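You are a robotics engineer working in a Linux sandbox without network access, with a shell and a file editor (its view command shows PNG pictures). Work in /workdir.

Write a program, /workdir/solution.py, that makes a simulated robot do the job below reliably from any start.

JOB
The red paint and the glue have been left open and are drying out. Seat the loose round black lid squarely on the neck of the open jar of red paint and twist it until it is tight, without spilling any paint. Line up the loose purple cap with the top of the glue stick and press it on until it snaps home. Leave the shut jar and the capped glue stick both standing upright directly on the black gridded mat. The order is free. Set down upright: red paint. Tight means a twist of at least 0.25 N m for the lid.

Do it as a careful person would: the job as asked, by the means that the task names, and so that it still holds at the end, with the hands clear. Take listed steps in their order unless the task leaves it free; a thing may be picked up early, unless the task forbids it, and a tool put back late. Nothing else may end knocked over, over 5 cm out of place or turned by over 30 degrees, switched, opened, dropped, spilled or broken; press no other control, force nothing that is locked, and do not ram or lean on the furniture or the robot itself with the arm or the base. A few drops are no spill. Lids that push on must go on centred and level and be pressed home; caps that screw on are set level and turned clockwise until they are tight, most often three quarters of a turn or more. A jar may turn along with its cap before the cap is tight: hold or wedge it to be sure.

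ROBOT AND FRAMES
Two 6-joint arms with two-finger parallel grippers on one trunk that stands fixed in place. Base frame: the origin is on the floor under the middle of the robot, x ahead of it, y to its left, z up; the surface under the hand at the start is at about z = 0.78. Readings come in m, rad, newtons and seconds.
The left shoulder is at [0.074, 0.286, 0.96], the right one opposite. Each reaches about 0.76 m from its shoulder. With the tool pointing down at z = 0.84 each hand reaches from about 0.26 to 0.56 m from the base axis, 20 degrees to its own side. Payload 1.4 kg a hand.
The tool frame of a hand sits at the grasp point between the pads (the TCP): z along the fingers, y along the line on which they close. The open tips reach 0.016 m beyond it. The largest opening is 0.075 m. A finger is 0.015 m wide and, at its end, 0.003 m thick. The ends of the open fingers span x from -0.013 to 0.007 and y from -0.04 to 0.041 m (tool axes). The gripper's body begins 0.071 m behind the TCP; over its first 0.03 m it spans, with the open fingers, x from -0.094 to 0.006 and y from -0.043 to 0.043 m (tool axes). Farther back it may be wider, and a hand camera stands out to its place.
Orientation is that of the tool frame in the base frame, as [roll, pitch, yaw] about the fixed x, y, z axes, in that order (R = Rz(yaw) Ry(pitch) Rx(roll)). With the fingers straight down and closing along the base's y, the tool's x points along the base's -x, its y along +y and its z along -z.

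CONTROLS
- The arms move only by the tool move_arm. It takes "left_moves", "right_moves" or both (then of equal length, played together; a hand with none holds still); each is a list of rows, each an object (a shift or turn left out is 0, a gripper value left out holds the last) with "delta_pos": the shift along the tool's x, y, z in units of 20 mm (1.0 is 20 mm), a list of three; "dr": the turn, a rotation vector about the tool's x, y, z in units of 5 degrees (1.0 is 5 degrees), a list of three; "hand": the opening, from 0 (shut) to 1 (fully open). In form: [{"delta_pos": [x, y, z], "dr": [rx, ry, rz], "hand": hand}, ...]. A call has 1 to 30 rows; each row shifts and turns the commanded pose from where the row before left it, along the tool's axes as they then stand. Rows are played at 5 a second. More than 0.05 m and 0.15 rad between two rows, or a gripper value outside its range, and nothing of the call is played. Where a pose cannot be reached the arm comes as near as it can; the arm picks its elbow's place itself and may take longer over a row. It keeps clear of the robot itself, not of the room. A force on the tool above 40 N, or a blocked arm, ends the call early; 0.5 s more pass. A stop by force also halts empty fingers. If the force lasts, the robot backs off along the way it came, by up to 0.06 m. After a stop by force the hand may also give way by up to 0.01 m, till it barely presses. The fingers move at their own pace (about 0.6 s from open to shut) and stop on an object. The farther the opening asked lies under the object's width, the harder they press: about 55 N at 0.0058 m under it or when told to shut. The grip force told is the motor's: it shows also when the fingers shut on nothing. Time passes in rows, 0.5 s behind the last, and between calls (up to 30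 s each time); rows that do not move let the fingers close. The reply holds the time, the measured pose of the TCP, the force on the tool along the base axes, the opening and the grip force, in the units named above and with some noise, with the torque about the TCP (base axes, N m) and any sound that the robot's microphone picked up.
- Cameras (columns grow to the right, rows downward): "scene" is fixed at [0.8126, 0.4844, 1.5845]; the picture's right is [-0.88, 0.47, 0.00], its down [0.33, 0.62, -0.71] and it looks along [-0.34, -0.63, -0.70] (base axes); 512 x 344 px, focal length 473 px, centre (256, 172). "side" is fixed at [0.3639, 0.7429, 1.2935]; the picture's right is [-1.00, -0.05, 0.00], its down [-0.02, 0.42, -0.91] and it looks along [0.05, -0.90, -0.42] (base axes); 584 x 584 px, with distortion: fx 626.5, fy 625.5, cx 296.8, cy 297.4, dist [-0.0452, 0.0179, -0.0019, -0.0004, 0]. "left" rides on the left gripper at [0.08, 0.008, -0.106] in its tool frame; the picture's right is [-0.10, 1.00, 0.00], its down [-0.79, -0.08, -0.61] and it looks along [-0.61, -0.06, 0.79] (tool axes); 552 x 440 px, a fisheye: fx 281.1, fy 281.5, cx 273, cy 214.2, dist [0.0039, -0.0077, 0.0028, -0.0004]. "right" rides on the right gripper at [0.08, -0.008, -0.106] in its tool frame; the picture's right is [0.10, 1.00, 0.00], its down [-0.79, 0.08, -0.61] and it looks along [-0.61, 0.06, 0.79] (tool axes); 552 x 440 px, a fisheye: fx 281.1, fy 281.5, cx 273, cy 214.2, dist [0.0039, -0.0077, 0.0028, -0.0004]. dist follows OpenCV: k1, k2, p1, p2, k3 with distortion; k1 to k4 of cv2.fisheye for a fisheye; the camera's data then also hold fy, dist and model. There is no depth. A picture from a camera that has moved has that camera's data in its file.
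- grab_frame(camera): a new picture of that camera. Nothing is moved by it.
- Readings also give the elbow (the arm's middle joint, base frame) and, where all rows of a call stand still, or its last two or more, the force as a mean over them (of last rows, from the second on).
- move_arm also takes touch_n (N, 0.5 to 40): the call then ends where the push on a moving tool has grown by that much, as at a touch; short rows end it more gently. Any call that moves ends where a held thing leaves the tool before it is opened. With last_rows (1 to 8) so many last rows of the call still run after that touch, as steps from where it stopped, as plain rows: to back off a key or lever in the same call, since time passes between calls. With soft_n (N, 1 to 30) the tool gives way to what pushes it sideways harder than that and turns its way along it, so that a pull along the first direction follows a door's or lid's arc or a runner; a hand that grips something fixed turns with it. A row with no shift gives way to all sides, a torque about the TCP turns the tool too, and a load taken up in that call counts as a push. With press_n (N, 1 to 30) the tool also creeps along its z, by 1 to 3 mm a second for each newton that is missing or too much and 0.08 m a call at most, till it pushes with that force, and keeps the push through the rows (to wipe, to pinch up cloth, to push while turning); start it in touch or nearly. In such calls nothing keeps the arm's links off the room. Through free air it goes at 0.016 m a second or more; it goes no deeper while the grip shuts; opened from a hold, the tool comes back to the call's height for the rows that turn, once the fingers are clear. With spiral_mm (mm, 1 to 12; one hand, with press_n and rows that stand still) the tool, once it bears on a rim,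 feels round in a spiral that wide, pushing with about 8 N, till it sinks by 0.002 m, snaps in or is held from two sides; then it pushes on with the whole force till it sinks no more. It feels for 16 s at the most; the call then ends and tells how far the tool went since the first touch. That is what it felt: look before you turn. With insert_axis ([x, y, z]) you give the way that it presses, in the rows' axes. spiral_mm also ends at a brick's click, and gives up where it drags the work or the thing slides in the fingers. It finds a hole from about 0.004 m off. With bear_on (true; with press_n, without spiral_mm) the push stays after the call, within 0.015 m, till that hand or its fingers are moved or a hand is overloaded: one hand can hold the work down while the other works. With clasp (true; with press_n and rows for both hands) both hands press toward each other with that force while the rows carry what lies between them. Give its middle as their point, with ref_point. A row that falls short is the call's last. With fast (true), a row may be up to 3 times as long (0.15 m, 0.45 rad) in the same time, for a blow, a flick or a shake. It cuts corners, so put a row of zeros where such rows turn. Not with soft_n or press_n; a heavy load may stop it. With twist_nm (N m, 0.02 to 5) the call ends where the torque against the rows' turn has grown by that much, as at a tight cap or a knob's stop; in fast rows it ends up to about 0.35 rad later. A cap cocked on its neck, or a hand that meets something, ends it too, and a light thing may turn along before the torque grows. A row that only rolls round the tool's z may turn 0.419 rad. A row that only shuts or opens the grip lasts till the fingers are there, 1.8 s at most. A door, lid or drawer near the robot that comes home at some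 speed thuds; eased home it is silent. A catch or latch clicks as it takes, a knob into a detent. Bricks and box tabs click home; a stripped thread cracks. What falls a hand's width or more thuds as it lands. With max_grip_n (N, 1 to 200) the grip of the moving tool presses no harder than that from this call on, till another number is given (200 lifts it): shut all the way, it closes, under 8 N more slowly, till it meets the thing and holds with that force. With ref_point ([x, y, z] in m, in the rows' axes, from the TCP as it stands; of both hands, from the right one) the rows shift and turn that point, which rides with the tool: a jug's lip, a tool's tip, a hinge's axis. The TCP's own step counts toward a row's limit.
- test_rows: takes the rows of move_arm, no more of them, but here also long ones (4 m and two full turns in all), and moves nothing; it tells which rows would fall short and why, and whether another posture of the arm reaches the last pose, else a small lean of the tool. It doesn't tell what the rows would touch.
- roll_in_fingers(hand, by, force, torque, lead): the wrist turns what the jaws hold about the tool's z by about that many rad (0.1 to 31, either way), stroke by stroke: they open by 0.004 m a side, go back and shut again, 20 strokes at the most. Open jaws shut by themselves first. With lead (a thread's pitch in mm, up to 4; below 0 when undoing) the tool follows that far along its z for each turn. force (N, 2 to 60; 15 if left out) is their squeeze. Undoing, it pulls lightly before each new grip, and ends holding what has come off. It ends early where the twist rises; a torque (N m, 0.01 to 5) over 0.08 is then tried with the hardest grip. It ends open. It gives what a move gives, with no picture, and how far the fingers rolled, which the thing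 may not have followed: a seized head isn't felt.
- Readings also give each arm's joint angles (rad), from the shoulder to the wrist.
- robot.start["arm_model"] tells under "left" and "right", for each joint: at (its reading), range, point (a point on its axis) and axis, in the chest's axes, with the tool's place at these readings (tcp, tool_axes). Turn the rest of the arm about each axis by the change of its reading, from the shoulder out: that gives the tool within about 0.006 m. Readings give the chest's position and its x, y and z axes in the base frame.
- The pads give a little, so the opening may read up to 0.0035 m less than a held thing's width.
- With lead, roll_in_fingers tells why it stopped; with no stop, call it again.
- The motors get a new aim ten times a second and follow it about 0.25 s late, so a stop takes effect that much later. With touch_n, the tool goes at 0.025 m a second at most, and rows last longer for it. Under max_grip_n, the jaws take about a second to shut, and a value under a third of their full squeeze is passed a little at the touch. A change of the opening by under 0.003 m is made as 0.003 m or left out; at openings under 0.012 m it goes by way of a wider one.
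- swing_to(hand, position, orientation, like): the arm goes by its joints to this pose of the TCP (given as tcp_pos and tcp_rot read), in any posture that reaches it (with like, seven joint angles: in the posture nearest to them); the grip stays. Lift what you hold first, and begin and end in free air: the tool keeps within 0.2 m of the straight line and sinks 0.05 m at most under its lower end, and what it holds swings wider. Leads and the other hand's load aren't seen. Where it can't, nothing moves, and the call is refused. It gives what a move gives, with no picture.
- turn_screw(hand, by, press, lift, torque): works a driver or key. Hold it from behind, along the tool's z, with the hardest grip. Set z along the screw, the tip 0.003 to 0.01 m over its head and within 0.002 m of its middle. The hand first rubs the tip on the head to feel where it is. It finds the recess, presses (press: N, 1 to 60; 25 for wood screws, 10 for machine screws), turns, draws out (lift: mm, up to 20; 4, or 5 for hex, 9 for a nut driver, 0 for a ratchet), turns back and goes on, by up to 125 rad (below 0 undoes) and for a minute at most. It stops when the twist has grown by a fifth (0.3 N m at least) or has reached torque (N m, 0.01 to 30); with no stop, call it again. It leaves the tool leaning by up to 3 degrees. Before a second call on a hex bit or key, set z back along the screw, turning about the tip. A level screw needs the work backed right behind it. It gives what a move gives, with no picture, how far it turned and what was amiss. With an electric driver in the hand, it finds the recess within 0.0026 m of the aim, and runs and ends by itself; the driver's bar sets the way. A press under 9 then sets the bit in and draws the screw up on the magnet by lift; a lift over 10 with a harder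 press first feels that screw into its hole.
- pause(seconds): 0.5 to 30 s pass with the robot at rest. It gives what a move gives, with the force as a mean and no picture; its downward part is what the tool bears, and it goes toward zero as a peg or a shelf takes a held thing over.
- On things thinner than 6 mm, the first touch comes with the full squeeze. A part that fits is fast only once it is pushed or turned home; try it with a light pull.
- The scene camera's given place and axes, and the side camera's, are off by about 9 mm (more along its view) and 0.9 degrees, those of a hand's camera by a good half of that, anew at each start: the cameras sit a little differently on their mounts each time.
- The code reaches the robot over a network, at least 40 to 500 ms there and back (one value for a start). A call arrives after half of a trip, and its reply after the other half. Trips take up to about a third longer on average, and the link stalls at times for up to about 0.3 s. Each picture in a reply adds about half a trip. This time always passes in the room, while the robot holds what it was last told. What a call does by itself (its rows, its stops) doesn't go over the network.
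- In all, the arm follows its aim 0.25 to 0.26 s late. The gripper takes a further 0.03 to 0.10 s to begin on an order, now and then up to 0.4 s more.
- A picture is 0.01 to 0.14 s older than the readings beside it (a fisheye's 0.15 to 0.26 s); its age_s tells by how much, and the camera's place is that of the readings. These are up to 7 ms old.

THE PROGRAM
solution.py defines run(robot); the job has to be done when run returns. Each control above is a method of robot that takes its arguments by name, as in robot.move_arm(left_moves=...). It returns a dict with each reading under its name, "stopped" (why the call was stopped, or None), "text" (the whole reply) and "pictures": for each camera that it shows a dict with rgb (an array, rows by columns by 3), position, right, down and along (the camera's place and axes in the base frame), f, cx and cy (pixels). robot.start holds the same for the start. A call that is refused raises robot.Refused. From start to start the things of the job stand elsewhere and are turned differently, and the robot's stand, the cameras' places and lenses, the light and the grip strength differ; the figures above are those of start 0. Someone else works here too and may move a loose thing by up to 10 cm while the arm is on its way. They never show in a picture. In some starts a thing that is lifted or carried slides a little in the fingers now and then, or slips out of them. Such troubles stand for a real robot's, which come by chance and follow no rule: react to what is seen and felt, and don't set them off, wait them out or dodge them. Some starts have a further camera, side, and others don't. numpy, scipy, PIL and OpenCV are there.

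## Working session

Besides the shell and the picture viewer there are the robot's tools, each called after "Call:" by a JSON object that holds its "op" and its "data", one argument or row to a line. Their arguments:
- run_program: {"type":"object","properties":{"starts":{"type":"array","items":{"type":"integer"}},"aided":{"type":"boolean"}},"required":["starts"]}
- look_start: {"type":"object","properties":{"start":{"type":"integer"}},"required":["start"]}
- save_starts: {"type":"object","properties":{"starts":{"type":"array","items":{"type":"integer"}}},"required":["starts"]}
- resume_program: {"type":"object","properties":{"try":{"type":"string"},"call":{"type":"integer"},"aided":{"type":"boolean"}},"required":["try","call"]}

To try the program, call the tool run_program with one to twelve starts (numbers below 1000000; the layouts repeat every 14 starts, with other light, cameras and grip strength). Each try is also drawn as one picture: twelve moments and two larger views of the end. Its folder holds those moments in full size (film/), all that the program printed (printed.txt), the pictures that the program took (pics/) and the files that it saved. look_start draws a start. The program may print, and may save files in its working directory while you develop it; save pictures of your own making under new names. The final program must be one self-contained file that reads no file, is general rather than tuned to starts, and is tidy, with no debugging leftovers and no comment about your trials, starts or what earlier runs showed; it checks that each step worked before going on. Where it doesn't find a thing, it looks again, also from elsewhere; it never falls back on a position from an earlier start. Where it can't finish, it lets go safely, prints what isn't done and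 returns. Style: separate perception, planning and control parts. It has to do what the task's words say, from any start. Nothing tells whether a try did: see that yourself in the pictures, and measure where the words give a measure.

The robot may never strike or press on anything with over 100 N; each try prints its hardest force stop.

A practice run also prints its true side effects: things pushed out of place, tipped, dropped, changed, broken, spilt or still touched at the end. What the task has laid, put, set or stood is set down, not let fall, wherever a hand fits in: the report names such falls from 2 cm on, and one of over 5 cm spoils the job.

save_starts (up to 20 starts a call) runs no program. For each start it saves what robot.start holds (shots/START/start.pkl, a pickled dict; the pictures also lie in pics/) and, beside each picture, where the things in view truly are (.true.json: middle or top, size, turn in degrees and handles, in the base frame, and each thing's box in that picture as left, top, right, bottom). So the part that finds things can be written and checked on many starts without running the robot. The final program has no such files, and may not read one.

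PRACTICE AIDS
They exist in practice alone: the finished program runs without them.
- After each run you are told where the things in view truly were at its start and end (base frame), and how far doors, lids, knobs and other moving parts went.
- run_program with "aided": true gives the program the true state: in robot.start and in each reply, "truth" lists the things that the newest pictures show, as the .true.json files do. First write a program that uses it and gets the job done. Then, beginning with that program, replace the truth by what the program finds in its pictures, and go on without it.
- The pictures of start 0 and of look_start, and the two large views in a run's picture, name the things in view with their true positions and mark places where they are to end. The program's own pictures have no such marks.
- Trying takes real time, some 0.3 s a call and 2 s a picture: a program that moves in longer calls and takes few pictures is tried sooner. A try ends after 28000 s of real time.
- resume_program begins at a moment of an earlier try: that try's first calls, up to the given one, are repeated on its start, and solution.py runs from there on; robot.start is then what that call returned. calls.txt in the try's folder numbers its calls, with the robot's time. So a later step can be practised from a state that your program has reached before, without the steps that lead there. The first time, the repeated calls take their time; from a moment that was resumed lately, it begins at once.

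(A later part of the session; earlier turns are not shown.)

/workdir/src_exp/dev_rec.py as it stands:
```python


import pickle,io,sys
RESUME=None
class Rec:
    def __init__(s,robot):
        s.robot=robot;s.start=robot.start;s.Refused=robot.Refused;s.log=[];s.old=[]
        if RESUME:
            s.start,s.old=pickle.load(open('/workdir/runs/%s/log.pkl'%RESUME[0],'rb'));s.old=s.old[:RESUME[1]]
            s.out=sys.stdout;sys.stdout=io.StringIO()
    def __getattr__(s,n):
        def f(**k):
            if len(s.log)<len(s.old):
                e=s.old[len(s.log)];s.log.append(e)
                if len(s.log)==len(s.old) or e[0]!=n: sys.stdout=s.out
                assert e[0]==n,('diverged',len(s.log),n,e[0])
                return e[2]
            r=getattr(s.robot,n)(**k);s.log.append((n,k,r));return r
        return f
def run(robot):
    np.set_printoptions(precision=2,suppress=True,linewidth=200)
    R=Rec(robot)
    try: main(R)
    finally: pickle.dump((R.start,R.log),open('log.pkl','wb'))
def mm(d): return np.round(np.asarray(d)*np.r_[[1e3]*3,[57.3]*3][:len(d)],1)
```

```bash
cd /workdir && ls && cat mk.sh && wc -l src/*.py dev_rec.py && cat src/p1.py
```

```text
dev
mk.sh
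pics
runs
shots
solution.py
src
src_exp
start0
tab.py
#!/bin/sh
cd /workdir/src; cat p1.py p1b.py p2.py p3.py p4.py p5.py $@ > ../solution.py; cd ..; python3 -c "import solution"
    90 src/dev_rec.py
   540 src/p1.py
   118 src/p1b.py
   151 src/p2.py
   222 src/p3.py
   144 src/p4.py
   295 src/p5.py
    33 src/x1.py
    44 src/x2.py
    51 src/x3.py
    22 src/x4.py
    41 src/x5.py
    15 src/x6.py
    53 src/x7.py
    34 src/x8.py
    55 src/x9.py
    30 src/x_common.py
  1938 totalwc: dev_rec.py: No such file or directory
```

```bash
cd /workdir && cat src/p1b.py src/p2.py
```

```text
def confirm(picture, shape, guess, others):
    """The pose of a standing thing if the picture shows it near the guess, else None."""
    spread = (0.01, 0.002, 0.01) if picture.locked else (0.01, 0.006, 0.025)
    T, hits, share = fit_pose(picture, shape, guess, spread, (14, 9, 5, 3, 2, 1.5), others)
    colour, in_view = agreement(picture, shape, T, others)
    least_share = 0.55 if len(set(shape.colour)) == 1 else 0.3 if hits < 60 else 0.15
    return T if hits >= 18 and share > least_share and colour > 0.62 and in_view > 0.3 else None


def slipped_to(picture, shape, T, others):
    """A held thing's new pose if the picture clearly shows it elsewhere than at T, else None."""
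    stayed = fit_pose(picture, shape, T, (0.0004, 0.0004, 0.005), (2, 1.5), others)
    moved = fit_pose(picture, shape, T, (0.005, 0.005, 0.12), (14, 9, 5, 3, 2, 1.5), others)
    return moved[0] if moved[1] > 1.5 * stayed[1] + 10 else None


class Ground:
    """A map of where the table and the mat have been seen bare."""

    CELL = 0.005
    CORNER = np.array([0.1, -0.7])
    CLUTTER_HEIGHT = 0.045

    def __init__(self, mat):
        self.mat = mat
        xy = self.CORNER + np.stack(np.indices((190, 280)), -1) * self.CELL
        self.cells = np.dstack([xy, self.height(xy)])
        self.near_mat = self.inset(xy) > -0.012
        self.grid = apply(mat, GRID_POINTS)
        self.nearest = cKDTree(self.grid).query(self.cells[self.near_mat])[1]
        self.neighbours = cKDTree(self.grid).query(self.grid, 8)[1]
        self.bare = np.zeros(xy.shape[:2], bool)
        self.free = np.zeros(xy.shape[:2], np.float32)

    def inset(self, points):
        """How far inside the mat's rim these points lie."""
        return (MAT_HALF - np.abs((points[..., :2] - self.mat[:2, 3]) @ self.mat[:2, :2])).min(-1)

    def height(self, points):
        return np.where(self.inset(points) > 0, MAT_Z, TABLE_Z)

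    def learn(self, picture, things):
        """Bare table shows as wood, bare mat as unbroken grid lines; the things of the job don't count as clutter."""
        uv = picture.project(self.cells)
        wood = (woodness(picture) > 0.45) & (picture.colours.sum(-1) < 0.4)
        self.bare |= ~self.near_mat & (sample(wood * picture.clear, uv) > 0.9)
        if picture.locked:
            lines = sample(ridges(picture), picture.project(self.grid)) > 2
            self.bare[self.near_mat] |= (lines[self.neighbours].mean(1) > 0.8)[self.nearest]
        bare = self.bare.copy()
        for shape, T in things:
            bare |= np.linalg.norm(self.cells[..., :2] - T[:2, 3], axis=-1) < shape.radius + 0.015
        clutter = cv2.morphologyEx((~bare).astype(np.uint8), cv2.MORPH_OPEN, np.ones((2, 2)))
        self.free = cv2.distanceTransform(1 - clutter, cv2.DIST_L2, 5) * self.CELL

    def room(self, points):
        """The level distance from these points to the nearest clutter."""
        return sample(self.free, ((points[..., :2] - self.CORNER) / self.CELL)[..., ::-1])


class Thing:
    """A thing of the job, with the height above its foot at which it is gripped and the pose it was last seen in."""

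    def __init__(self, name, shape, grip_height):
        self.name, self.shape, self.grip_height = name, shape, grip_height
        self.pose, self.lost, self.held = None, True, False

    def point(self, height):
        return apply(self.pose, UP * height)

    @property
    def width(self):
        return 2 * np.interp(self.grip_height, self.shape.z[1:-1], self.shape.r[1:-1])


class Scene:
    """What is known of the table: the mat, the things of the job and the clutter."""

    def __init__(self, mat):
        self.mat, self.ground = mat, Ground(mat)
        self.jar, self.stick = Thing("paint jar", JAR, 0.022), Thing("glue stick", STICK, 0.045)
        self.lid, self.cap = Thing("lid", LID, 0.011), Thing("cap", CAP, 0.017)
        self.things = [self.jar, self.stick, self.lid, self.cap]
        cells = self.ground.cells.reshape(-1, 3)
        self.places = cells[(cells[:, 0] > 0.17) & (cells[:, 0] < 0.72) & (np.abs(cells[:, 1]) < 0.5)]

    def known(self, but=()):
        return [(t.shape, t.pose) for t in self.things if t.pose is not None and t not in but]

    def standing(self, point):
        return pose(np.eye(3), [point[0], point[1], float(self.ground.height(point))])

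    def locate(self, picture, thing):
        """Renew the pose of a standing thing from this picture. Returns whether the picture shows it."""
        others = [(t.shape, t.pose) for t in self.things if t is not thing and not t.lost]
        T = None
        if not thing.lost:
            T = confirm(picture, thing.shape, self.standing(thing.point(0)), others)
            if T is None and agreement(picture, thing.shape, thing.pose, others)[1] < 0.6:
                return False
        if T is None:
            for _, place in search(picture, thing.shape, self.places, others):
                T = confirm(picture, thing.shape, self.standing(place), others) if T is None else T
        thing.pose, thing.lost = thing.pose if T is None else T, T is None
        return not thing.lost

    def update(self, picture):
        """Learn from a picture. Returns the loose things that it shows."""
        shown = [t for t in self.things if not t.held and self.locate(picture, t)]
        self.ground.learn(picture, self.known())
        return shown

    def join(self, base, top, shape, grip_height):
        """From now on the two are one thing."""
        self.things.remove(top)
        base.shape, base.grip_height = shape, grip_height


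# ---------------------------------------------------------------- arm model

JOINTS = [0, 1, 3, 4, 5, 6]     # of the seven angles read, the third is fixed


def tool_axes(azimuth, tilt):
    """Fingers down and closing level, leaning by tilt so that they point toward the azimuth."""
    return rot([0, 0, azimuth]) @ rot([0, -tilt, 0]) @ np.diag([-1.0, 1.0, -1.0])


def difference(A, B):
    """The nudge that takes pose B to pose A."""
    return np.r_[A[:3, 3] - B[:3, 3], rotvec(A[:3, :3] @ B[:3, :3].T)]


class Kinematics:
    """The arm as its motors read it: a yaw, three pitches, a yaw and a roll."""

    def __init__(self, start, hand):
        model, chest = start["arm_model"][hand], np.array(start["chest position"])
        self.home, self.limits = np.array(model["at"])[JOINTS], np.array(model["range"])[JOINTS]
        self.axes, self.points = unit(np.array(model["axis"])[JOINTS]), np.array(model["point"])[JOINTS] + chest
        self.home_tool = pose(orthonormal(np.array(model["tool_axes"]).T), np.array(model["tcp"]) + chest)
        self.square = np.array([0, 0, 1.5, 0, np.pi / 2, 0])
        self.square_chain = _, axes, points = self.chain(self.square)
        along = np.linalg.lstsq(np.c_[axes[4], -axes[5]], points[5] - points[4], rcond=None)[0]
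        self.square_wrist = points[4] + axes[4] * along[0]

    def chain(self, q):
        """The tool's pose, and each joint's axis and a point on it."""
        R, p, axes, points = np.eye(3), np.zeros(3), [], []
        for axis, point, angle in zip(self.axes, self.points, q - self.home):
            axes.append(R @ axis)
            points.append(R @ point + p)
            R = R @ rot(axis * angle)
            p = points[-1] - R @ point
        return pose(R, p) @ self.home_tool, np.array(axes), np.array(points)

    def tool(self, q):
        return self.chain(q)[0]

    def joints(self, T):
        """The joint angles for tool pose T with the elbow up, or None beyond the arm's length."""
        tool, axes, points = self.square_chain
        motion = T @ inv(tool)
        wrist = apply(motion, self.square_wrist) - points[0]
        yaw = np.arctan2(wrist[1], wrist[0])
        back = rot([0, 0, -yaw])
        R, wrist = back @ motion[:3, :3], back @ wrist + points[0]

        def flat(v):
            return complex(v[0], -v[2])

        def angle(axis, a, b):
            return np.arctan2(axis @ cross(a, b), a @ b)

        pitch = np.angle(flat(cross(axes[3], R @ axes[5]) * (cross(axes[3], axes[5]) @ axes[4])) / flat(axes[4]))
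        span = flat(wrist - points[1]) - flat(self.square_wrist - points[3]) * np.exp(1j * pitch)
        upper, fore = flat(points[2] - points[1]), flat(points[3] - points[2])
        cosine = (abs(span) ** 2 - abs(upper) ** 2 - abs(fore) ** 2) / (2 * abs(upper) * abs(fore))
        if abs(cosine) > 1:
            return None
        elbow = np.arccos(cosine) - np.angle(fore / upper)
        shoulder = np.angle(span / (upper + fore * np.exp(1j * elbow)))
        R = rot([0, -pitch, 0]) @ R
        swing = angle(axes[4], axes[5], R @ axes[5])
        roll = angle(axes[5], axes[4], rot(-swing * axes[4]) @ R @ axes[4])
        bend = np.angle(np.exp(1j * (pitch - shoulder - elbow)))
        return self.square + [yaw * np.sign(axes[0][2]), shoulder, elbow, bend, swing, roll]

    def margin(self, q):
        """How far the joints are from their limits, in rad."""
        return -1.0 if q is None else min((q - self.limits[:, 0]).min(), (self.limits[:, 1] - q).min())

    def weight_torques(self, q):
        """Roughly, what the arm's own weight puts on its three pitch joints."""
        tool, axes, p = self.chain(q)
        centres = np.array([(p[1] + p[2]) / 2, (p[2] + p[3]) / 2, p[3], p[5], (p[5] + tool[:3, 3]) / 2])
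        weights = 9.81 * np.array([1.4, 1.0, 0.4, 0.4, 0.7])
        return np.array([axes[j] @ cross(UP, weights[j - 1:] @ (centres[j - 1:] - p[j])) for j in (1, 2, 3)])


def cross(a, b):
    return np.array([a[1] * b[2] - a[2] * b[1], a[2] * b[0] - a[0] * b[2], a[0] * b[1] - a[1] * b[0]])


class Calibration:
    """Where a hand and its camera truly are for given joint readings, learned from the mat's grid.

    The state holds the joints' zero errors, the arm's shift against the mat, the camera's turn on the hand, the
    joints' sag under load, and a last part for what the newest picture showed beyond all that."""

    SPREAD = np.r_[[0.04] * 6, 0.02, 0.02, 0.01, [0.007] * 3, [0.003] * 3]
    LOCAL = np.r_[[0.0008] * 3, [0.003] * 3]

    def __init__(self, kinematics, mount):
        self.kinematics, self.mount = kinematics, mount
        self.x = np.zeros(21)
        self.P = np.diag(np.r_[self.SPREAD, self.LOCAL] ** 2)

    def bend(self, q, x):
        """How far each joint truly stands from its reading."""
        return x[:6] + np.r_[0, x[12:15] * self.kinematics.weight_torques(q), 0, 0]

    def tool(self, q, x=None):
        x = self.x if x is None else x
        return nudged(self.kinematics.tool(q + self.bend(q, x)), x[15:] + np.r_[x[6:9], 0, 0, 0])

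    def camera(self, q, x=None):
        x = self.x if x is None else x
        return self.tool(q, x) @ pose(rot(x[9:12]), 0) @ self.mount

    def joints(self, T):
        """The readings at which the tool truly has pose T, or None."""
        true = self.kinematics.joints(nudged(T, -self.x[15:] - np.r_[self.x[6:9], 0, 0, 0]))
        return None if true is None else true - self.bend(true - self.x[:6], self.x)

    def sensitivity(self, q):
        camera = self.camera(q)
        return jacobian(lambda d: difference(self.camera(q, self.x + d), camera), 21)[1]

    def observe(self, picture, q, mat):
        """Learn from the grid in a picture taken at readings q, and give the picture its true pose."""
        self.x[15:] = 0
        self.P[15:], self.P[:, 15:] = 0, 0
        self.P[15:, 15:] = np.diag(self.LOCAL ** 2)
        picture.T = T = self.camera(q)
        S = self.sensitivity(q)
        expected = S @ self.P @ S.T
        ridge = ridges(picture)
        doubt = np.sqrt(np.trace(expected[:3, :3]) + 0.04 * np.trace(expected[3:, 3:]))
        if doubt > 0.005:
            loose = np.diag([1e4] * 3 + [1e3] * 3)
            T = pose(square_to_grid(picture, mat), T[:3, 3])
            T = lock_onto_grid(picture, ridge, slide_onto_grid(picture, ridge, T, mat, min(0.03, 2 * doubt)), mat, loose)[0]
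            T, H, hits, share = lock_onto_grid(picture, ridge, count_cells(picture, T, mat) if doubt > 0.02 else T, mat, loose)
            good = hits > 250 and share > 0.5
        else:
            T, H, hits, share = lock_onto_grid(picture, ridge, T, mat, np.linalg.inv(expected) / 4)
            good = hits > 40 and share > 0.4
        self.report = (round(doubt * 1e3, 1), hits, round(share, 2), good, np.round(difference(T, picture.T) * np.r_[[1e3] * 3, [57.3] * 3], 1))
        if good:
            before, prior = self.x.copy(), np.linalg.inv(self.P)
            for _ in range(3):
                S = self.sensitivity(q)
                self.P = np.linalg.inv(prior + S.T @ H @ S)
                self.x = self.x + self.P @ (S.T @ H @ difference(T, self.camera(q)) + prior @ (before - self.x))
            picture.T = self.camera(q)
        return good
```

```bash
cd /workdir && cat src/p3.py src/p4.py
```

```text
# ---------------------------------------------------------------- planning

GRIP = np.array([0.002, 0.0, 0.007])      # the point between the pads that takes a thing, in the tool frame
WIDEST = 0.075
RAISED = np.array([0.0, 0.25, 1.3, 1.45, np.pi / 2, 0.0])
HOLD_TILT, HOLD_HEIGHT, TURN_TILT, TURN_SWEEP = np.radians(-37), 0.024, np.radians(61), np.radians(18)


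def grasp_pose(point, azimuth, tilt):
    R = tool_axes(azimuth, tilt)
    return pose(R, point - R @ GRIP)


def raised(T, height):
    return pose(T[:3, :3], T[:3, 3] + UP * height)


def stand_off(T):
    """The pose from which the hand goes in to a grasp."""
    return raised(T @ pose(np.eye(3), [0, 0, -0.035]), 0.015)


def turned(T, centre, angle):
    """T turned about the upright through centre."""
    return pose(rot(UP * angle), centre) @ pose(np.eye(3), -centre) @ T


def between_pads(grasp):
    """A round thing's pose in the tool frame once the closing pads have centred it and set it parallel to themselves."""
    axis = grasp[:3, 2]
    return pose(rot(cross(axis, unit(axis * [1, 0, 1]))) @ grasp[:3, :3], grasp[:3, 3] * [1, 0, 1])


def opening_for(thing):
    return min(WIDEST, thing.width + 0.022)


@functools.cache
def hand_balls(gap_mm):
    """Balls (x, y, z, radius) that cover the fingers, the gripper and the camera, in the tool frame."""
    rows = [(9, 2, 2, 4), (2, -6, 2, 5), (-8, -11, 1, 6), (-20, -16, -1, 8), (-33, -27, -2, 9), (-49, -52, -4, 11),
            (-66, -84, -5, 12)]
    balls = [(x, side * (gap_mm / 2 + r), z, r) for z, first, last, r in rows for side in (-1, 1)
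             for x in np.linspace(first, last, 1 + int((last - first) / (1.1 * r)))]
    balls += [(x, y, -82, 13) for x in np.linspace(-83, -5, 5) for y in (-32, -11, 11, 32)]
    balls += [(-44, 0, z, 33) for z in range(-105, -200, -22)]
    balls += [(x, 0, -120, 8) for x in range(-10, 70, 13)] + [(86, 0, -116, 20)]
    return np.array(balls) / 1000


def body_balls(arm, q, gap, T=None):
    """Balls that cover the hand, the wrist and the forearm, in the base frame."""
    tool, axes, points = arm.kinematics.chain(q)
    T = arm.calibration.tool(q) if T is None else T
    wrist = points[5] + axes[5] * ((points[4] - points[5]) @ axes[5])
    motor = wrist + 0.07 * axes[4] * np.sign(axes[4] @ (wrist - points[3]))
    links = apply(T @ inv(tool), np.vstack([motor, wrist, np.linspace(points[3], points[2], 7)]))
    hand = hand_balls(round(gap * 1000))
    return np.vstack([np.c_[apply(T, hand[:, :3]), hand[:, 3]], np.c_[links, np.full(len(links), 0.047)]])


def thing_balls(shape, T):
    """Small balls along a thing's lower rim and round its middle."""
    ring = np.array([(np.cos(a), np.sin(a), 0) for a in np.arange(10) * np.pi / 5]) * (shape.radius - 0.003)
    return np.c_[apply(T, np.vstack([ring + UP * 0.003, ring + UP * shape.height / 2])), np.full(20, 0.003)]


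def between(a, b):
    """The least distance between two sets of balls."""
    return (cdist(a[:, :3], b[:, :3]) - a[:, 3:] - b[:, 3]).min()


def shortfall(value, wanted):
    return max(0.0, 1 - value / wanted) ** 2


class Planner:
    """Chooses arms, grasps, places and ways that keep the hands clear of the table and of all that is on it."""

    def __init__(self, scene, arms):
        self.scene, self.arms = scene, arms

    def crowding(self, balls, but=()):
        """A cost for how near these balls come to anything; infinite where they would touch a known thing."""
        ground, low = self.scene.ground, balls[:, 2] - balls[:, 3]
        above = low - ground.height(balls)
        room = 1.0
        for shape, T in self.scene.known(but):
            beside = np.linalg.norm(balls[:, :2] - T[:2, 3], axis=1) - shape.radius
            over = balls[:, 2] - T[2, 3] - shape.height
            room = min(room, (np.hypot(np.maximum(beside, 0), np.maximum(over, 0)) - balls[:, 3]).min())
        if above.min() < 0 or room < 0.002:
            return np.inf
        clutter = np.hypot(ground.room(balls), np.maximum(balls[:, 2] - TABLE_Z - ground.CLUTTER_HEIGHT, 0)) - balls[:, 3]
        return (6 * shortfall(room, 0.03) + 2 * shortfall(max(clutter.min(), -0.005), 0.015)
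                + 2 * shortfall(above[balls[:, 3] > 0.01].min(initial=1), 0.015))

    def cost(self, arm, poses, gap, but=()):
        """The cost of the worst of these tool poses; infinite where one is out of reach or blocked."""
        worst = 0.0
        for T in poses:
            q = arm.calibration.joints(T)
            margin = arm.kinematics.margin(q)
            if margin < 0.08 or q[2] < 0.65:
                return np.inf
            strain = 2 * shortfall(margin, 0.3) + 3 * shortfall(q[2] - 0.65, 0.45)
            worst = max(worst, strain + self.crowding(body_balls(arm, q, gap, T), but))
        return worst

    def azimuth(self, arm, point, tilt, gap, but, sweep=0.0):
        """The cost of the best direction from which to grasp at a point and turn by sweep either way, and that direction."""
        radial = np.arctan2(*(point - arm.kinematics.points[0])[1::-1])
        best = (np.inf, radial)
        for offset in sorted(np.radians(np.arange(-75, 76, 15)), key=abs):
            if 0.5 * offset ** 2 < best[0]:
                poses = [grasp_pose(point, radial + offset + turn, tilt) for turn in np.unique(np.linspace(-sweep, sweep, 5))]
                poses += [stand_off(poses[-1]), raised(poses[-1], 0.025)]
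                best = min(best, (0.5 * offset ** 2 + self.cost(arm, poses, gap, but), radial + offset))
        return best

    def transfer(self, thing, feet, base=None, sweep=0.0):
        """How best to take a thing to one of these places for its foot, perhaps on a base; None if there is no way."""
        best, gap = (np.inf, None), opening_for(thing)
        for tilt in np.radians(np.arange(8, 60, 6)):
            for arm in self.arms:
                if 2 * tilt ** 2 >= best[0]:
                    continue
                pick_cost, pick = self.azimuth(arm, thing.point(thing.grip_height), tilt, gap, [thing])
                for extra, foot in feet:
                    cost = 2 * tilt ** 2 + pick_cost + extra
                    if cost < best[0]:
                        put_cost, put = self.azimuth(arm, foot + UP * thing.grip_height, tilt, gap, [thing, base], sweep)
                        if cost + put_cost < best[0]:
                            best = (cost + put_cost, Transfer(arm, tilt, pick, foot, put))
        return best[1]

    def free_places(self, thing, on_mat, near, count=8):
        """The best few places to stand a thing, on the mat or on the table, each with its cost."""
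        ground = self.scene.ground
        places = ground.cells[::2, ::2].reshape(-1, 3)
        inset = (ground.inset(places) if on_mat else -ground.inset(places)) - thing.shape.radius
        room = ground.room(places) - thing.shape.radius
        for shape, T in self.scene.known([thing]):
            room = np.minimum(room, np.linalg.norm(places[:, :2] - T[:2, 3], axis=1) - shape.radius - thing.shape.radius - 0.02)
        reach = np.min([np.linalg.norm(places[:, :2] - arm.kinematics.points[0, :2], axis=1) for arm in self.arms], 0)
        cost = (5 * np.maximum(1 - room / 0.05, 0) ** 2 + 5 * np.linalg.norm(places[:, :2] - near[:2], axis=1)
                + 10 * np.maximum(reach - 0.5, 0))
        cost[(inset < 0.036) | (room < 0.005) | (places[:, 0] < 0.32)] = np.inf
        found = []
        while len(found) < count and np.isfinite(cost.min()):
            found.append((cost.min(), places[cost.argmin()]))
            cost[np.linalg.norm(places - found[-1][1], axis=1) < 0.035] = np.inf
        return found

    def two_hands(self, jar, foot):
        """The cost of the best way for one hand to hold the jar at this place while the other turns its lid, and that way."""
        best = (np.inf, None)
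        for holder, turner in (self.arms, self.arms[::-1]):
            for azimuth in holder.side * np.radians(np.arange(40, 101, 10)):
                hold = grasp_pose(foot + UP * HOLD_HEIGHT, azimuth, HOLD_TILT)
                turns = [grasp_pose(foot + UP * jar.grip_height, azimuth + a, TURN_TILT) for a in (-TURN_SWEEP, 0, TURN_SWEEP)]
                cost = (self.cost(holder, [hold, stand_off(hold)], WIDEST, [jar])
                        + self.cost(turner, turns + [stand_off(turns[0]), stand_off(turns[2])], opening_for(jar), [jar]))
                if cost < best[0]:
                    best = (cost, (holder, turner, azimuth))
        return best

    def path_cost(self, arm, path, gap, but=(), load=None):
        """How crowded the worst point of this joint path is, the other arm included."""
        other = next(a for a in self.arms if a is not arm)
        obstacle, worst = body_balls(other, other.q, other.gap), 0.0
        for q in path:
            T = arm.calibration.tool(q)
            balls = body_balls(arm, q, gap, T)
            if load is not None:
                balls = np.vstack([balls, thing_balls(load.shape, T @ arm.grasp)])
            worst = max(worst, self.crowding(balls, but) + 6 * shortfall(between(balls, obstacle), 0.03))
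        return worst

    def route(self, arm, goal, gap):
        """Joint waypoints to the goal for an empty hand, drawn up as far as the things in between need."""
        best = (np.inf, None)
        for first, last in ((0, 0), (0.3, 0), (0, 0.3), (0.3, 0.3), (0.6, 0.3), (0.3, 0.6), (0.6, 0.6), (1, 1)):
            lifted = [q + part * (RAISED - q) * [0, 1, 1, 1, 1, 1] for q, part in ((arm.q, first), (goal, last)) if part]
            corners = [arm.q] + lifted + [goal]
            path = np.concatenate([np.linspace(a, b, 2 + int(np.abs(b - a).max() / 0.04))[1:] for a, b in zip(corners, corners[1:])])
            cost = 0.2 * (first + last)
            if cost < best[0]:
                cost += self.path_cost(arm, path, gap)
                best = (cost, corners[1:]) if cost < best[0] else best
        return best[1]

    def carry_way(self, arm, goal):
        """Tool poses through which to bring the held thing to tool pose goal, level and as low as is clear."""
        start, best = arm.tool, (np.inf, None)
        top = max(start[2, 3], goal[2, 3])
        aside = np.cross(UP, unit(goal[:3, 3] - start[:3, 3]))
        for extra in (0, 0.02, 0.045, 0.08):
            ends = [raised(T, top + extra - T[2, 3]) for T in (start, goal)]
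            for detour in (0, 0.05, -0.05, 0.1, -0.1):
                cost = 25 * extra + 4 * abs(detour)
                if cost >= best[0]:
                    continue
                middle = [nudged(ends[0], difference(ends[1], ends[0]) / 2 + np.r_[aside * detour, 0, 0, 0])] if detour else []
                corners = [start, ends[0]] + middle + [ends[1], goal]
                path = [arm.calibration.joints(T) for a, b in zip(corners, corners[1:]) for T in line(a, b, 0.02)]
                if all(arm.kinematics.margin(q) > 0.03 for q in path):
                    cost += self.path_cost(arm, path, arm.gap, [arm.load], arm.load)
                    best = (cost, corners[1:]) if cost < best[0] else best
        return best[1]


Transfer = collections.namedtuple("Transfer", "arm tilt pick foot put")


def line(start, end, step):
    """Poses from start to end that set out and arrive gently, no more than step apart."""
    move = difference(end, start)
    count = 2 + int(1.5 * max(np.linalg.norm(move[:3]) / step, np.linalg.norm(move[3:]) / (5 * step)))
    return [nudged(start, move * part) for part in (1 - np.cos(np.linspace(0, np.pi, count + 1)[1:])) / 2]


# ---------------------------------------------------------------- control

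class Setback(Exception):
    """A step did not go as planned."""


class Arm:
    """One arm, moved to true poses and seen through its own camera."""

    STIFFNESS = np.array([80.0, 80, 80, 10, 10, 10])    # N m per rad
    TRAIL = np.array([3, 8, 7, 5, 4, 4]) * 1e-3         # how far each joint stays behind its command, rad

    def __init__(self, robot, hand, mat):
        self.robot, self.hand, self.mat = robot, hand, mat
        self.side = 1 if hand == "left" else -1
        self.kinematics = Kinematics(robot.start, hand)
        self.take_in(robot.start)
        self.command = self.q.copy()
        self.load = self.grasp = None       # the thing held, and its pose in the tool frame
        picture = Picture(robot.start["pictures"][hand])
        self.given_mount = inv(self.reading) @ picture.T
        self.mounts = []
        self.calibration = Calibration(self.kinematics, self.given_mount)
        self.find_mount(picture)

    def take_in(self, reply):
        self.reply = reply
        self.reading = pose(Rotation.from_euler("xyz", self.read("tcp_rot")).as_matrix(), self.read("tcp_pos"))
        self.q = self.kinematics.joints(self.reading)
        if self.q is None:
            self.q = self.read("joint angles")[JOINTS]
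        self.gap = float(self.read("finger_gap"))

    def read(self, name):
        return np.array(self.reply[f"{self.hand}_{name}"])

    @property
    def tool(self):
        return self.calibration.tool(self.q)

    @property
    def load_pose(self):
        return self.tool @ self.grasp

    def find_mount(self, picture):
        mount = mount_from_fingertips(picture, self.given_mount, self.gap) if self.gap > 0.06 else None
        if mount is not None:
            self.mounts.append(mount)
            places = np.array([m[:3, 3] for m in self.mounts])
            self.calibration.mount = self.mounts[np.linalg.norm(places - np.median(places, 0), axis=1).argmin()]

    def look(self):
        reply = self.robot.grab_frame(camera=self.hand)
        picture = Picture(reply["pictures"][self.hand])
        self.find_mount(picture)
        hide_gripper(picture, self.calibration.mount, self.gap, 3 if self.mounts else 15)
        picture.locked = self.calibration.observe(picture, self.q, self.mat)
        return picture

    def play(self, commands, opening=None):
        """Send these joint commands, one a row."""
        for first in range(0, len(commands), 30):
            rows, last = [], self.kinematics.tool(self.command)
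            for command in commands[first:first + 30]:
                aim = self.kinematics.tool(command)
                step, last = inv(last) @ aim, aim
                rows.append({"delta_pos": (step[:3, 3] / 0.02).tolist(), "dr": (np.degrees(rotvec(step[:3, :3])) / 5).tolist()})
                if opening is not None:
                    rows[-1]["hand"] = opening / WIDEST
            try:
                self.take_in(self.robot.move_arm(**{self.hand + "_moves": rows}))
            except self.robot.Refused as refusal:
                raise Setback(f"the {self.hand} arm refused a move: {refusal}")
            self.command = command
            if self.reply["stopped"] or "out of reach" in self.reply["text"]:
                self.command = self.q.copy()
                raise Setback(f"the {self.hand} arm stopped: {self.reply['stopped'] or 'out of reach'}")

    def follow(self, path, opening=None, still=1):
        """Move through these joint readings, leading each joint by what it trails."""
        if any(self.kinematics.margin(q) < 0 for q in path):
            raise Setback(f"the {self.hand} arm cannot reach that far")
        path = np.array([self.q] + list(path))
        lead = self.TRAIL * np.tanh((path[1:] - path[np.maximum(np.arange(len(path) - 1) - 2, 0)]) / 0.004)
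        commands = list(path[1:] + lead)
        self.play(commands + commands[-1:] * still, opening)

    def travel(self, corners, opening=None):
        """Go through these joint waypoints, turning all joints evenly."""
        path = [self.q]
        for goal in corners:
            tools = [self.kinematics.tool(q) for q in np.linspace(path[-1], goal, 9)]
            moves = np.array([difference(a, b) for a, b in zip(tools[1:], tools)])
            length = 8 * max(np.linalg.norm(moves[:, :3], axis=1).max(), np.linalg.norm(moves[:, 3:], axis=1).max() / 4)
            parts = (1 - np.cos(np.linspace(0, np.pi, 3 + int(length / 0.019))[1:])) / 2
            path += list(path[-1] + (goal - path[-1]) * parts[:, None])
        self.follow(path[1:], opening, still=2)

    def glide(self, *corners, step=0.015, opening=None):
        """Go through these tool poses along straight lines."""
        poses = [T for a, b in zip((self.tool,) + corners, corners) for T in line(a, b, step)]
        self.follow([self.calibration.joints(T) for T in poses], opening)

    def settle(self, T, tolerance):
        """Creep up on pose T until the readings are there, or something is in the way. Returns what is left, in m."""
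        goal, first = self.calibration.joints(T), self.kinematics.tool(self.command)
        for _ in range(7):
            miss = difference(T, self.tool)
            there = np.hypot(miss[0], miss[1]) < tolerance and abs(miss[2]) < 2 * tolerance and np.linalg.norm(miss[3:]) < 0.012
            if goal is None or there or np.linalg.norm(difference(self.kinematics.tool(self.command), first)[:3]) > 0.015:
                break
            self.play([self.command + 0.6 * (goal - self.q)] * 3)
        return np.linalg.norm(difference(T, self.tool)[:3])

    def set_fingers(self, opening):
        self.play([self.command] * 3, opening)

    def twist_rates(self, q, point):
        """How a point on the tool moves and turns with each joint."""
        _, axes, points = self.kinematics.chain(q)
        correction = self.calibration.tool(q) @ inv(self.kinematics.tool(q))
        axes, points = axes @ correction[:3, :3].T, apply(correction, points)
        return np.vstack([np.cross(axes, point - points).T, axes.T])

    def loaded(self, q, point, force, torque=0.0):
        """The command with which the soft joints, held at q, push the point down and twist it clockwise."""
        return q + self.twist_rates(q, point).T @ [0, 0, -force, 0, 0, -torque] / self.STIFFNESS

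    def bear(self, force, rows=4):
        """Push the held thing straight down with this force."""
        goal = self.loaded(self.q, self.load_pose[:3, 3], force)
        self.play(list(np.linspace(self.command, goal, rows + 1)[1:]) + [goal] * 2)

    def twist_felt(self, centre):
        """The torque on the hand about the upright through centre."""
        return self.read("moment")[2] + cross(self.tool[:3, 3] - centre, self.read("ft_force"))[2]

    def carrying(self, foot, azimuth, tilt):
        """The tool pose that stands the held thing upright with its foot at this point."""
        R = tool_axes(azimuth, tilt)
        R = rot(cross(R @ self.grasp[:3, 2], UP)) @ R
        return pose(R, foot - R @ self.grasp[:3, 3])
```

```bash
cd /workdir && cat src/p5.py dev_rec.py dev/replay.py dev/mont.py
```

```text
# ---------------------------------------------------------------- the job

CARRY_HEIGHT = 0.022
CAP_HOME, LID_START, LID_HOME = 0.062, 0.052, 0.049      # heights of their lower rims over the stick's and the jar's foot
RUN_DOWN_PUSH, RUN_DOWN_SWEEP, RUN_DOWN_TURN = 28.0, np.radians(38), np.radians(300)
TWIST_AIM, TWIST_ENOUGH = 0.5, 0.38


class Job:
    """The steps of the job, each of which checks its outcome and raises Setback where that is wrong."""

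    def __init__(self, robot, mat):
        self.robot, self.scene = robot, Scene(mat)
        self.arms = [Arm(robot, hand, mat) for hand in ("left", "right")]
        self.planner = Planner(self.scene, self.arms)
        self.tight = False

    # ---- moving about and looking

    def go(self, arm, goal, opening=WIDEST):
        """Bring an empty hand to these joint readings by a clear way."""
        way = None if arm.kinematics.margin(goal) < 0 else self.planner.route(arm, goal, max(opening, arm.gap))
        if way is None:
            raise Setback(f"the {arm.hand} hand has no clear way")
        arm.travel(way, opening)

    def park(self, arm):
        rest = RAISED + [-0.4 * arm.side, 0, 0, 0, 0, 0]
        if np.abs(arm.q - rest).max() > 0.1:
            self.go(arm, rest)

    def make_room_for(self, arm):
        self.park(next(other for other in self.arms if other is not arm))

    def look(self, arm):
        """Take a picture, and learn from it where the loose things are and how the held one sits. Returns those shown."""
        picture = arm.look()
        if arm.load:
            arm.load.pose = arm.load_pose
        shown = self.scene.update(picture)
        if arm.load:
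            T = slipped_to(picture, arm.load.shape, arm.load_pose, self.scene.known([arm.load]))
            if T is not None:
                arm.load.pose, arm.grasp = T, inv(arm.tool) @ T
        return shown

    def view(self, arm, x, y, z, turn):
        """Look from above this point, with the hand turned by so much from straight out."""
        point = np.array([x, y, z])
        azimuth = np.arctan2(*(point - arm.kinematics.points[0])[1::-1]) + turn
        for tilt in np.radians(np.arange(0, 60, 4)):
            q = arm.calibration.joints(grasp_pose(point, azimuth, tilt))
            if arm.kinematics.margin(q) > 0.1 and q[2] > 0.8:
                self.make_room_for(arm)
                self.go(arm, q)
                return self.look(arm)

    def calibrate(self):
        """Show each hand's camera the mat's grid from several sides."""
        edge, middle = self.scene.mat[0, 3] - MAT_HALF[0], self.scene.mat[1, 3]
        for arm in self.arms:
            for ahead, aside, height, turn in ((0.05, 0.13, 0.125, 0), (0.02, 0.03, 0.115, 0.4), (-0.04, 0.15, 0.12, -0.3),
                                               (-0.14, 0.1, 0.16, 0)):
                self.view(arm, edge + ahead, middle + arm.side * aside, TABLE_Z + height, arm.side * turn)

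    def find(self, *things):
        """Look from one place after another until none of these things is lost."""
        for x, y, turn in ((0.33, 0.1, 0), (0.45, 0.12, 0.3), (0.3, 0.3, 0), (0.45, 0.3, -0.3), (0.26, 0.05, 0.5)):
            for arm in self.arms:
                if any(thing.lost for thing in things):
                    self.view(arm, x, arm.side * y, TABLE_Z + 0.17, arm.side * turn)
        for thing in things:
            if thing.lost:
                raise Setback(f"the {thing.name} is nowhere to be seen")

    # ---- taking and leaving things

    def reach(self, arm, thing, height, azimuth, tilt, opening):
        """Bring the open fingers round a standing thing, steering by the hand's camera."""
        def aim():
            return grasp_pose(thing.point(height), azimuth, tilt)

        planned = thing.point(height)
        self.go(arm, arm.calibration.joints(stand_off(aim())), opening)
        for leeway in (0.018, 0.008):
            if thing not in self.look(arm) or np.linalg.norm(thing.point(height) - planned) > leeway:
                raise Setback(f"the {thing.name} is not where it was")
            planned = thing.point(height)
            if leeway > 0.01:
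                arm.glide(raised(aim(), 0.003), step=0.008)
        if arm.settle(aim(), 0.001) > 0.004:
            raise Setback(f"the {arm.hand} hand does not get round the {thing.name}")

    def close_on(self, arm, thing, width):
        arm.set_fingers(0.0)
        if abs(arm.gap - width) > 0.004:
            raise Setback(f"the {arm.hand} fingers did not close on the {thing.name}")

    def take(self, arm, thing):
        grasp = inv(arm.tool) @ thing.pose
        self.close_on(arm, thing, thing.width)
        picture = arm.look()
        thing.pose = fit_pose(picture, thing.shape, arm.tool @ between_pads(grasp), (0.0007, 0.0007, 0.005), (3, 2, 1.5),
                              self.scene.known([thing]))[0]
        arm.load, arm.grasp, thing.held = thing, inv(arm.tool) @ thing.pose, True

    def release(self, arm):
        thing = arm.load
        thing.pose = arm.load_pose
        arm.set_fingers(opening_for(thing))
        arm.load, thing.held = None, False

    def withdraw(self, arm):
        arm.glide(stand_off(arm.tool), step=0.01)

    def pick(self, thing, plan):
        arm = plan.arm
        self.make_room_for(arm)
        self.reach(arm, thing, thing.grip_height, plan.pick, plan.tilt, opening_for(thing))
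        self.take(arm, thing)
        arm.glide(raised(arm.tool, CARRY_HEIGHT), step=0.008)
        self.look(arm)

    def bring(self, arm, foot, azimuth, tilt):
        way = self.planner.carry_way(arm, arm.carrying(foot, azimuth, tilt))
        if way is None:
            raise Setback(f"there is no clear way for the {arm.load.name}")
        arm.glide(*way)

    def set_down(self, arm, foot, azimuth, tilt):
        """Lower the held thing onto the ground at this point, let go and see that it stands."""
        thing = arm.load
        self.look(arm)
        arm.glide(arm.carrying(foot + UP * 0.005, azimuth, tilt), step=0.005)
        arm.glide(arm.carrying(foot - UP * 0.003, azimuth, tilt), step=0.002)
        if arm.load_pose[2, 3] > foot[2] + 0.002:
            arm.bear(3)
        self.release(arm)
        self.withdraw(arm)
        if thing not in self.look(arm):
            raise Setback(f"the {thing.name} does not stand where it was set")

    def move(self, thing, places):
        plan = self.planner.transfer(thing, places)
        if plan is None:
            raise Setback(f"no hand can move the {thing.name}")
        self.pick(thing, plan)
        self.bring(plan.arm, plan.foot + UP * (TABLE_Z + CARRY_HEIGHT - plan.foot[2]), plan.put, plan.tilt)
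        self.set_down(plan.arm, plan.foot, plan.put, plan.tilt)

    def on_mat(self, thing):
        return not thing.lost and self.scene.ground.inset(thing.point(0)) > thing.shape.radius + 0.026

    def put_on_mat(self, thing):
        self.find(thing)
        self.move(thing, self.planner.free_places(thing, True, thing.point(0)))

    # ---- putting one thing on another

    def mate(self, top, base, seat, sweep=0.0):
        """Pick up the top and lower it, centred and level, over the base's upper end. Returns the plan it went by."""
        self.find(base, top)
        plan = self.planner.transfer(top, [(0, base.point(seat))], base, sweep)
        if plan is None:
            raise Setback(f"no hand can bring the {top.name} to the {base.name}")
        arm, rim = plan.arm, base.shape.height
        self.pick(top, plan)

        def over(height):
            return arm.carrying(base.point(rim) + UP * (height - rim), plan.put + sweep, plan.tilt)

        self.bring(arm, base.point(rim + 0.016), plan.put + sweep, plan.tilt)
        for height in (0.007, 0.004, 0.004, 0.004, 0.004, 0.004):
            planned = base.point(rim)
            shown = self.look(arm)
            if base not in shown or np.linalg.norm(base.point(rim) - planned) > 0.015:
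                raise Setback(f"the {base.name} is not where it was")
            arm.glide(over(rim + height), step=0.005)
            arm.settle(over(rim + height), 0.0004)
            if height < 0.005 and np.linalg.norm(base.point(rim) - planned) < 0.003:
                arm.glide(over(rim - 0.009), step=0.002)
                self.look(arm)
                if arm.load_pose[2, 3] < base.point(rim)[2] - 0.0035:
                    return plan
                arm.glide(raised(arm.tool, 0.008), step=0.003)
        raise Setback(f"the {top.name} does not go onto the {base.name}")

    def cap_glue(self):
        stick, cap = self.scene.stick, self.scene.cap
        arm = self.mate(cap, stick, CAP_HOME).arm
        for force in (8, 13, 18, 24, 31):
            arm.bear(force)
            if "snap" in arm.reply["text"]:
                arm.bear(force + 3)
                break
        arm.bear(0)
        self.release(arm)
        self.withdraw(arm)
        self.scene.join(stick, cap, CAPPED_STICK, 0.048)
        if stick not in self.look(arm):
            raise Setback("the cap is not home")

    def seat_lid(self):
        """Set the lid on the neck and run it down, pushing so that the table holds the jar."""
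        jar, lid = self.scene.jar, self.scene.lid
        plan = self.mate(lid, jar, LID_START, RUN_DOWN_SWEEP)
        arm = plan.arm
        strokes = int(np.ceil(RUN_DOWN_TURN / (2 * RUN_DOWN_SWEEP)))
        for stroke in range(1, strokes + 1):
            arm.bear(RUN_DOWN_PUSH)
            start, centre = arm.tool, arm.load_pose[:3, 3]
            path = [arm.calibration.joints(turned(start, centre, -a)) for a in np.linspace(0, 2 * RUN_DOWN_SWEEP, 17)[1:]]
            arm.play([arm.loaded(q, centre, RUN_DOWN_PUSH, 0.15) for q in path])
            arm.bear(0)
            self.look(arm)
            self.release(arm)
            lid.pose = pose(np.eye(3), jar.point(np.interp(stroke, [0, strokes - 1], [LID_START, LID_HOME])))
            if stroke < strokes:
                again = grasp_pose(lid.point(lid.grip_height), plan.put + RUN_DOWN_SWEEP, plan.tilt)
                arm.glide(*[turned(again, lid.point(0), -a) for a in (RUN_DOWN_SWEEP, 0)], step=0.02)
                arm.settle(again, 0.001)
                self.take(arm, lid)
        self.withdraw(arm)
        self.scene.join(jar, lid, SHUT_JAR, 0.0575)
        if jar not in self.look(arm):
            raise Setback("the lid does not sit on the jar")

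    def tighten(self):
        """One hand holds the jar's body while the other twists the lid until both feel it tight."""
        jar = self.scene.jar
        self.find(jar)
        cost, plan = self.planner.two_hands(jar, jar.point(0))
        if cost > 3:
            places = [(extra + self.planner.two_hands(jar, foot)[0], foot)
                      for extra, foot in self.planner.free_places(jar, False, np.array([0.36, 0.0]), 14)]
            if min(c for c, _ in places) < cost - 0.5:
                self.move(jar, places)
                cost, plan = self.planner.two_hands(jar, jar.point(0))
        if plan is None:
            raise Setback("there is no room for both hands at the jar")
        holder, turner, azimuth = plan
        self.make_room_for(holder)
        self.reach(holder, jar, HOLD_HEIGHT, azimuth, HOLD_TILT, WIDEST)
        self.close_on(holder, jar, 2 * JAR.radius)
        self.reach(turner, jar, jar.grip_height, azimuth + TURN_SWEEP, TURN_TILT, opening_for(jar))
        for _ in range(14):
            self.close_on(turner, jar, jar.width)
            self.tight = self.twist(holder, turner, jar.point(jar.grip_height)) >= TWIST_ENOUGH
            turner.play([(turner.command + turner.q) / 2, turner.q, turner.q])
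            turner.set_fingers(opening_for(jar))
            if self.tight:
                break
            self.look(turner)
            again = grasp_pose(jar.point(jar.grip_height), azimuth + TURN_SWEEP, TURN_TILT)
            turner.glide(again)
            turner.settle(again, 0.001)
        self.withdraw(turner)
        self.park(turner)
        holder.set_fingers(WIDEST)
        self.withdraw(holder)
        self.look(holder)
        if not self.tight:
            raise Setback("the lid does not get tight")

    def twist(self, holder, turner, centre):
        """One clockwise stroke of the turning hand. Returns the highest twist that the two hands felt."""
        start, offset, peak = turner.tool, turner.command - turner.q, 0.0
        for angle in np.linspace(0, 2 * TURN_SWEEP, 13)[1:]:
            q = turner.calibration.joints(turned(start, centre, -angle))
            if q is None:
                break
            turner.play([q + offset] * 2)
            holder.take_in(turner.reply)
            peak = max(peak, (turner.twist_felt(centre) - holder.twist_felt(centre)) / 2)
            if peak >= TWIST_AIM:
                break
        return peak

    def run(self):
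        scene = self.scene
        self.calibrate()
        self.cap_glue()
        self.put_on_mat(scene.stick)
        self.seat_lid()
        self.tighten()
        self.put_on_mat(scene.jar)
        for arm in self.arms:
            self.park(arm)


def run(robot):
    mat = find_mat([Picture(data) for data in robot.start["pictures"].values()])
    Job(robot, mat).run()
import pickle,sys,importlib.util,numpy as np
class Done(BaseException): pass
class Fake:
    class Refused(Exception): pass
    def __init__(s,run,stop=None):
        s.start,s.all=pickle.load(open(run+'/log.pkl','rb'));s.log=[];s.stop=stop
    def __getattr__(s,n):
        def f(**k):
            if len(s.log)>=min(len(s.all),s.stop or 1e9): raise Done()
            e=s.all[len(s.log)]
            if e[0]!=n: print('DIVERGED at',len(s.log),n,e[0]);raise Done()
            s.log.append(e);return e[2]
        return f
def load(path):
    sp=importlib.util.spec_from_file_location('S',path);m=importlib.util.module_from_spec(sp);sp.loader.exec_module(m);return m
import sys,glob,cv2,numpy as np
run=sys.argv[1];f=sorted(x for x in glob.glob(f'/workdir/runs/{run}*/pics/*.png') if '/000_' not in x)
idx=eval(sys.argv[2]);ims=[]
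for i in idx:
    if -len(f)<=i<len(f):
        im=cv2.resize(cv2.imread(f[i]),(440,351));cv2.putText(im,f[i].split('/')[-1][:-4]+' #%d'%i,(5,15),0,.5,(0,255,0),1);ims.append(im)
n=3;ims+=[ims[0]*0]*(-len(ims)%n)
cv2.imwrite('/workdir/pics/z.png',np.vstack([np.hstack(ims[i:i+n]) for i in range(0,len(ims),n)]));print(len(f))cat: dev_rec.py: No such file or directory
```

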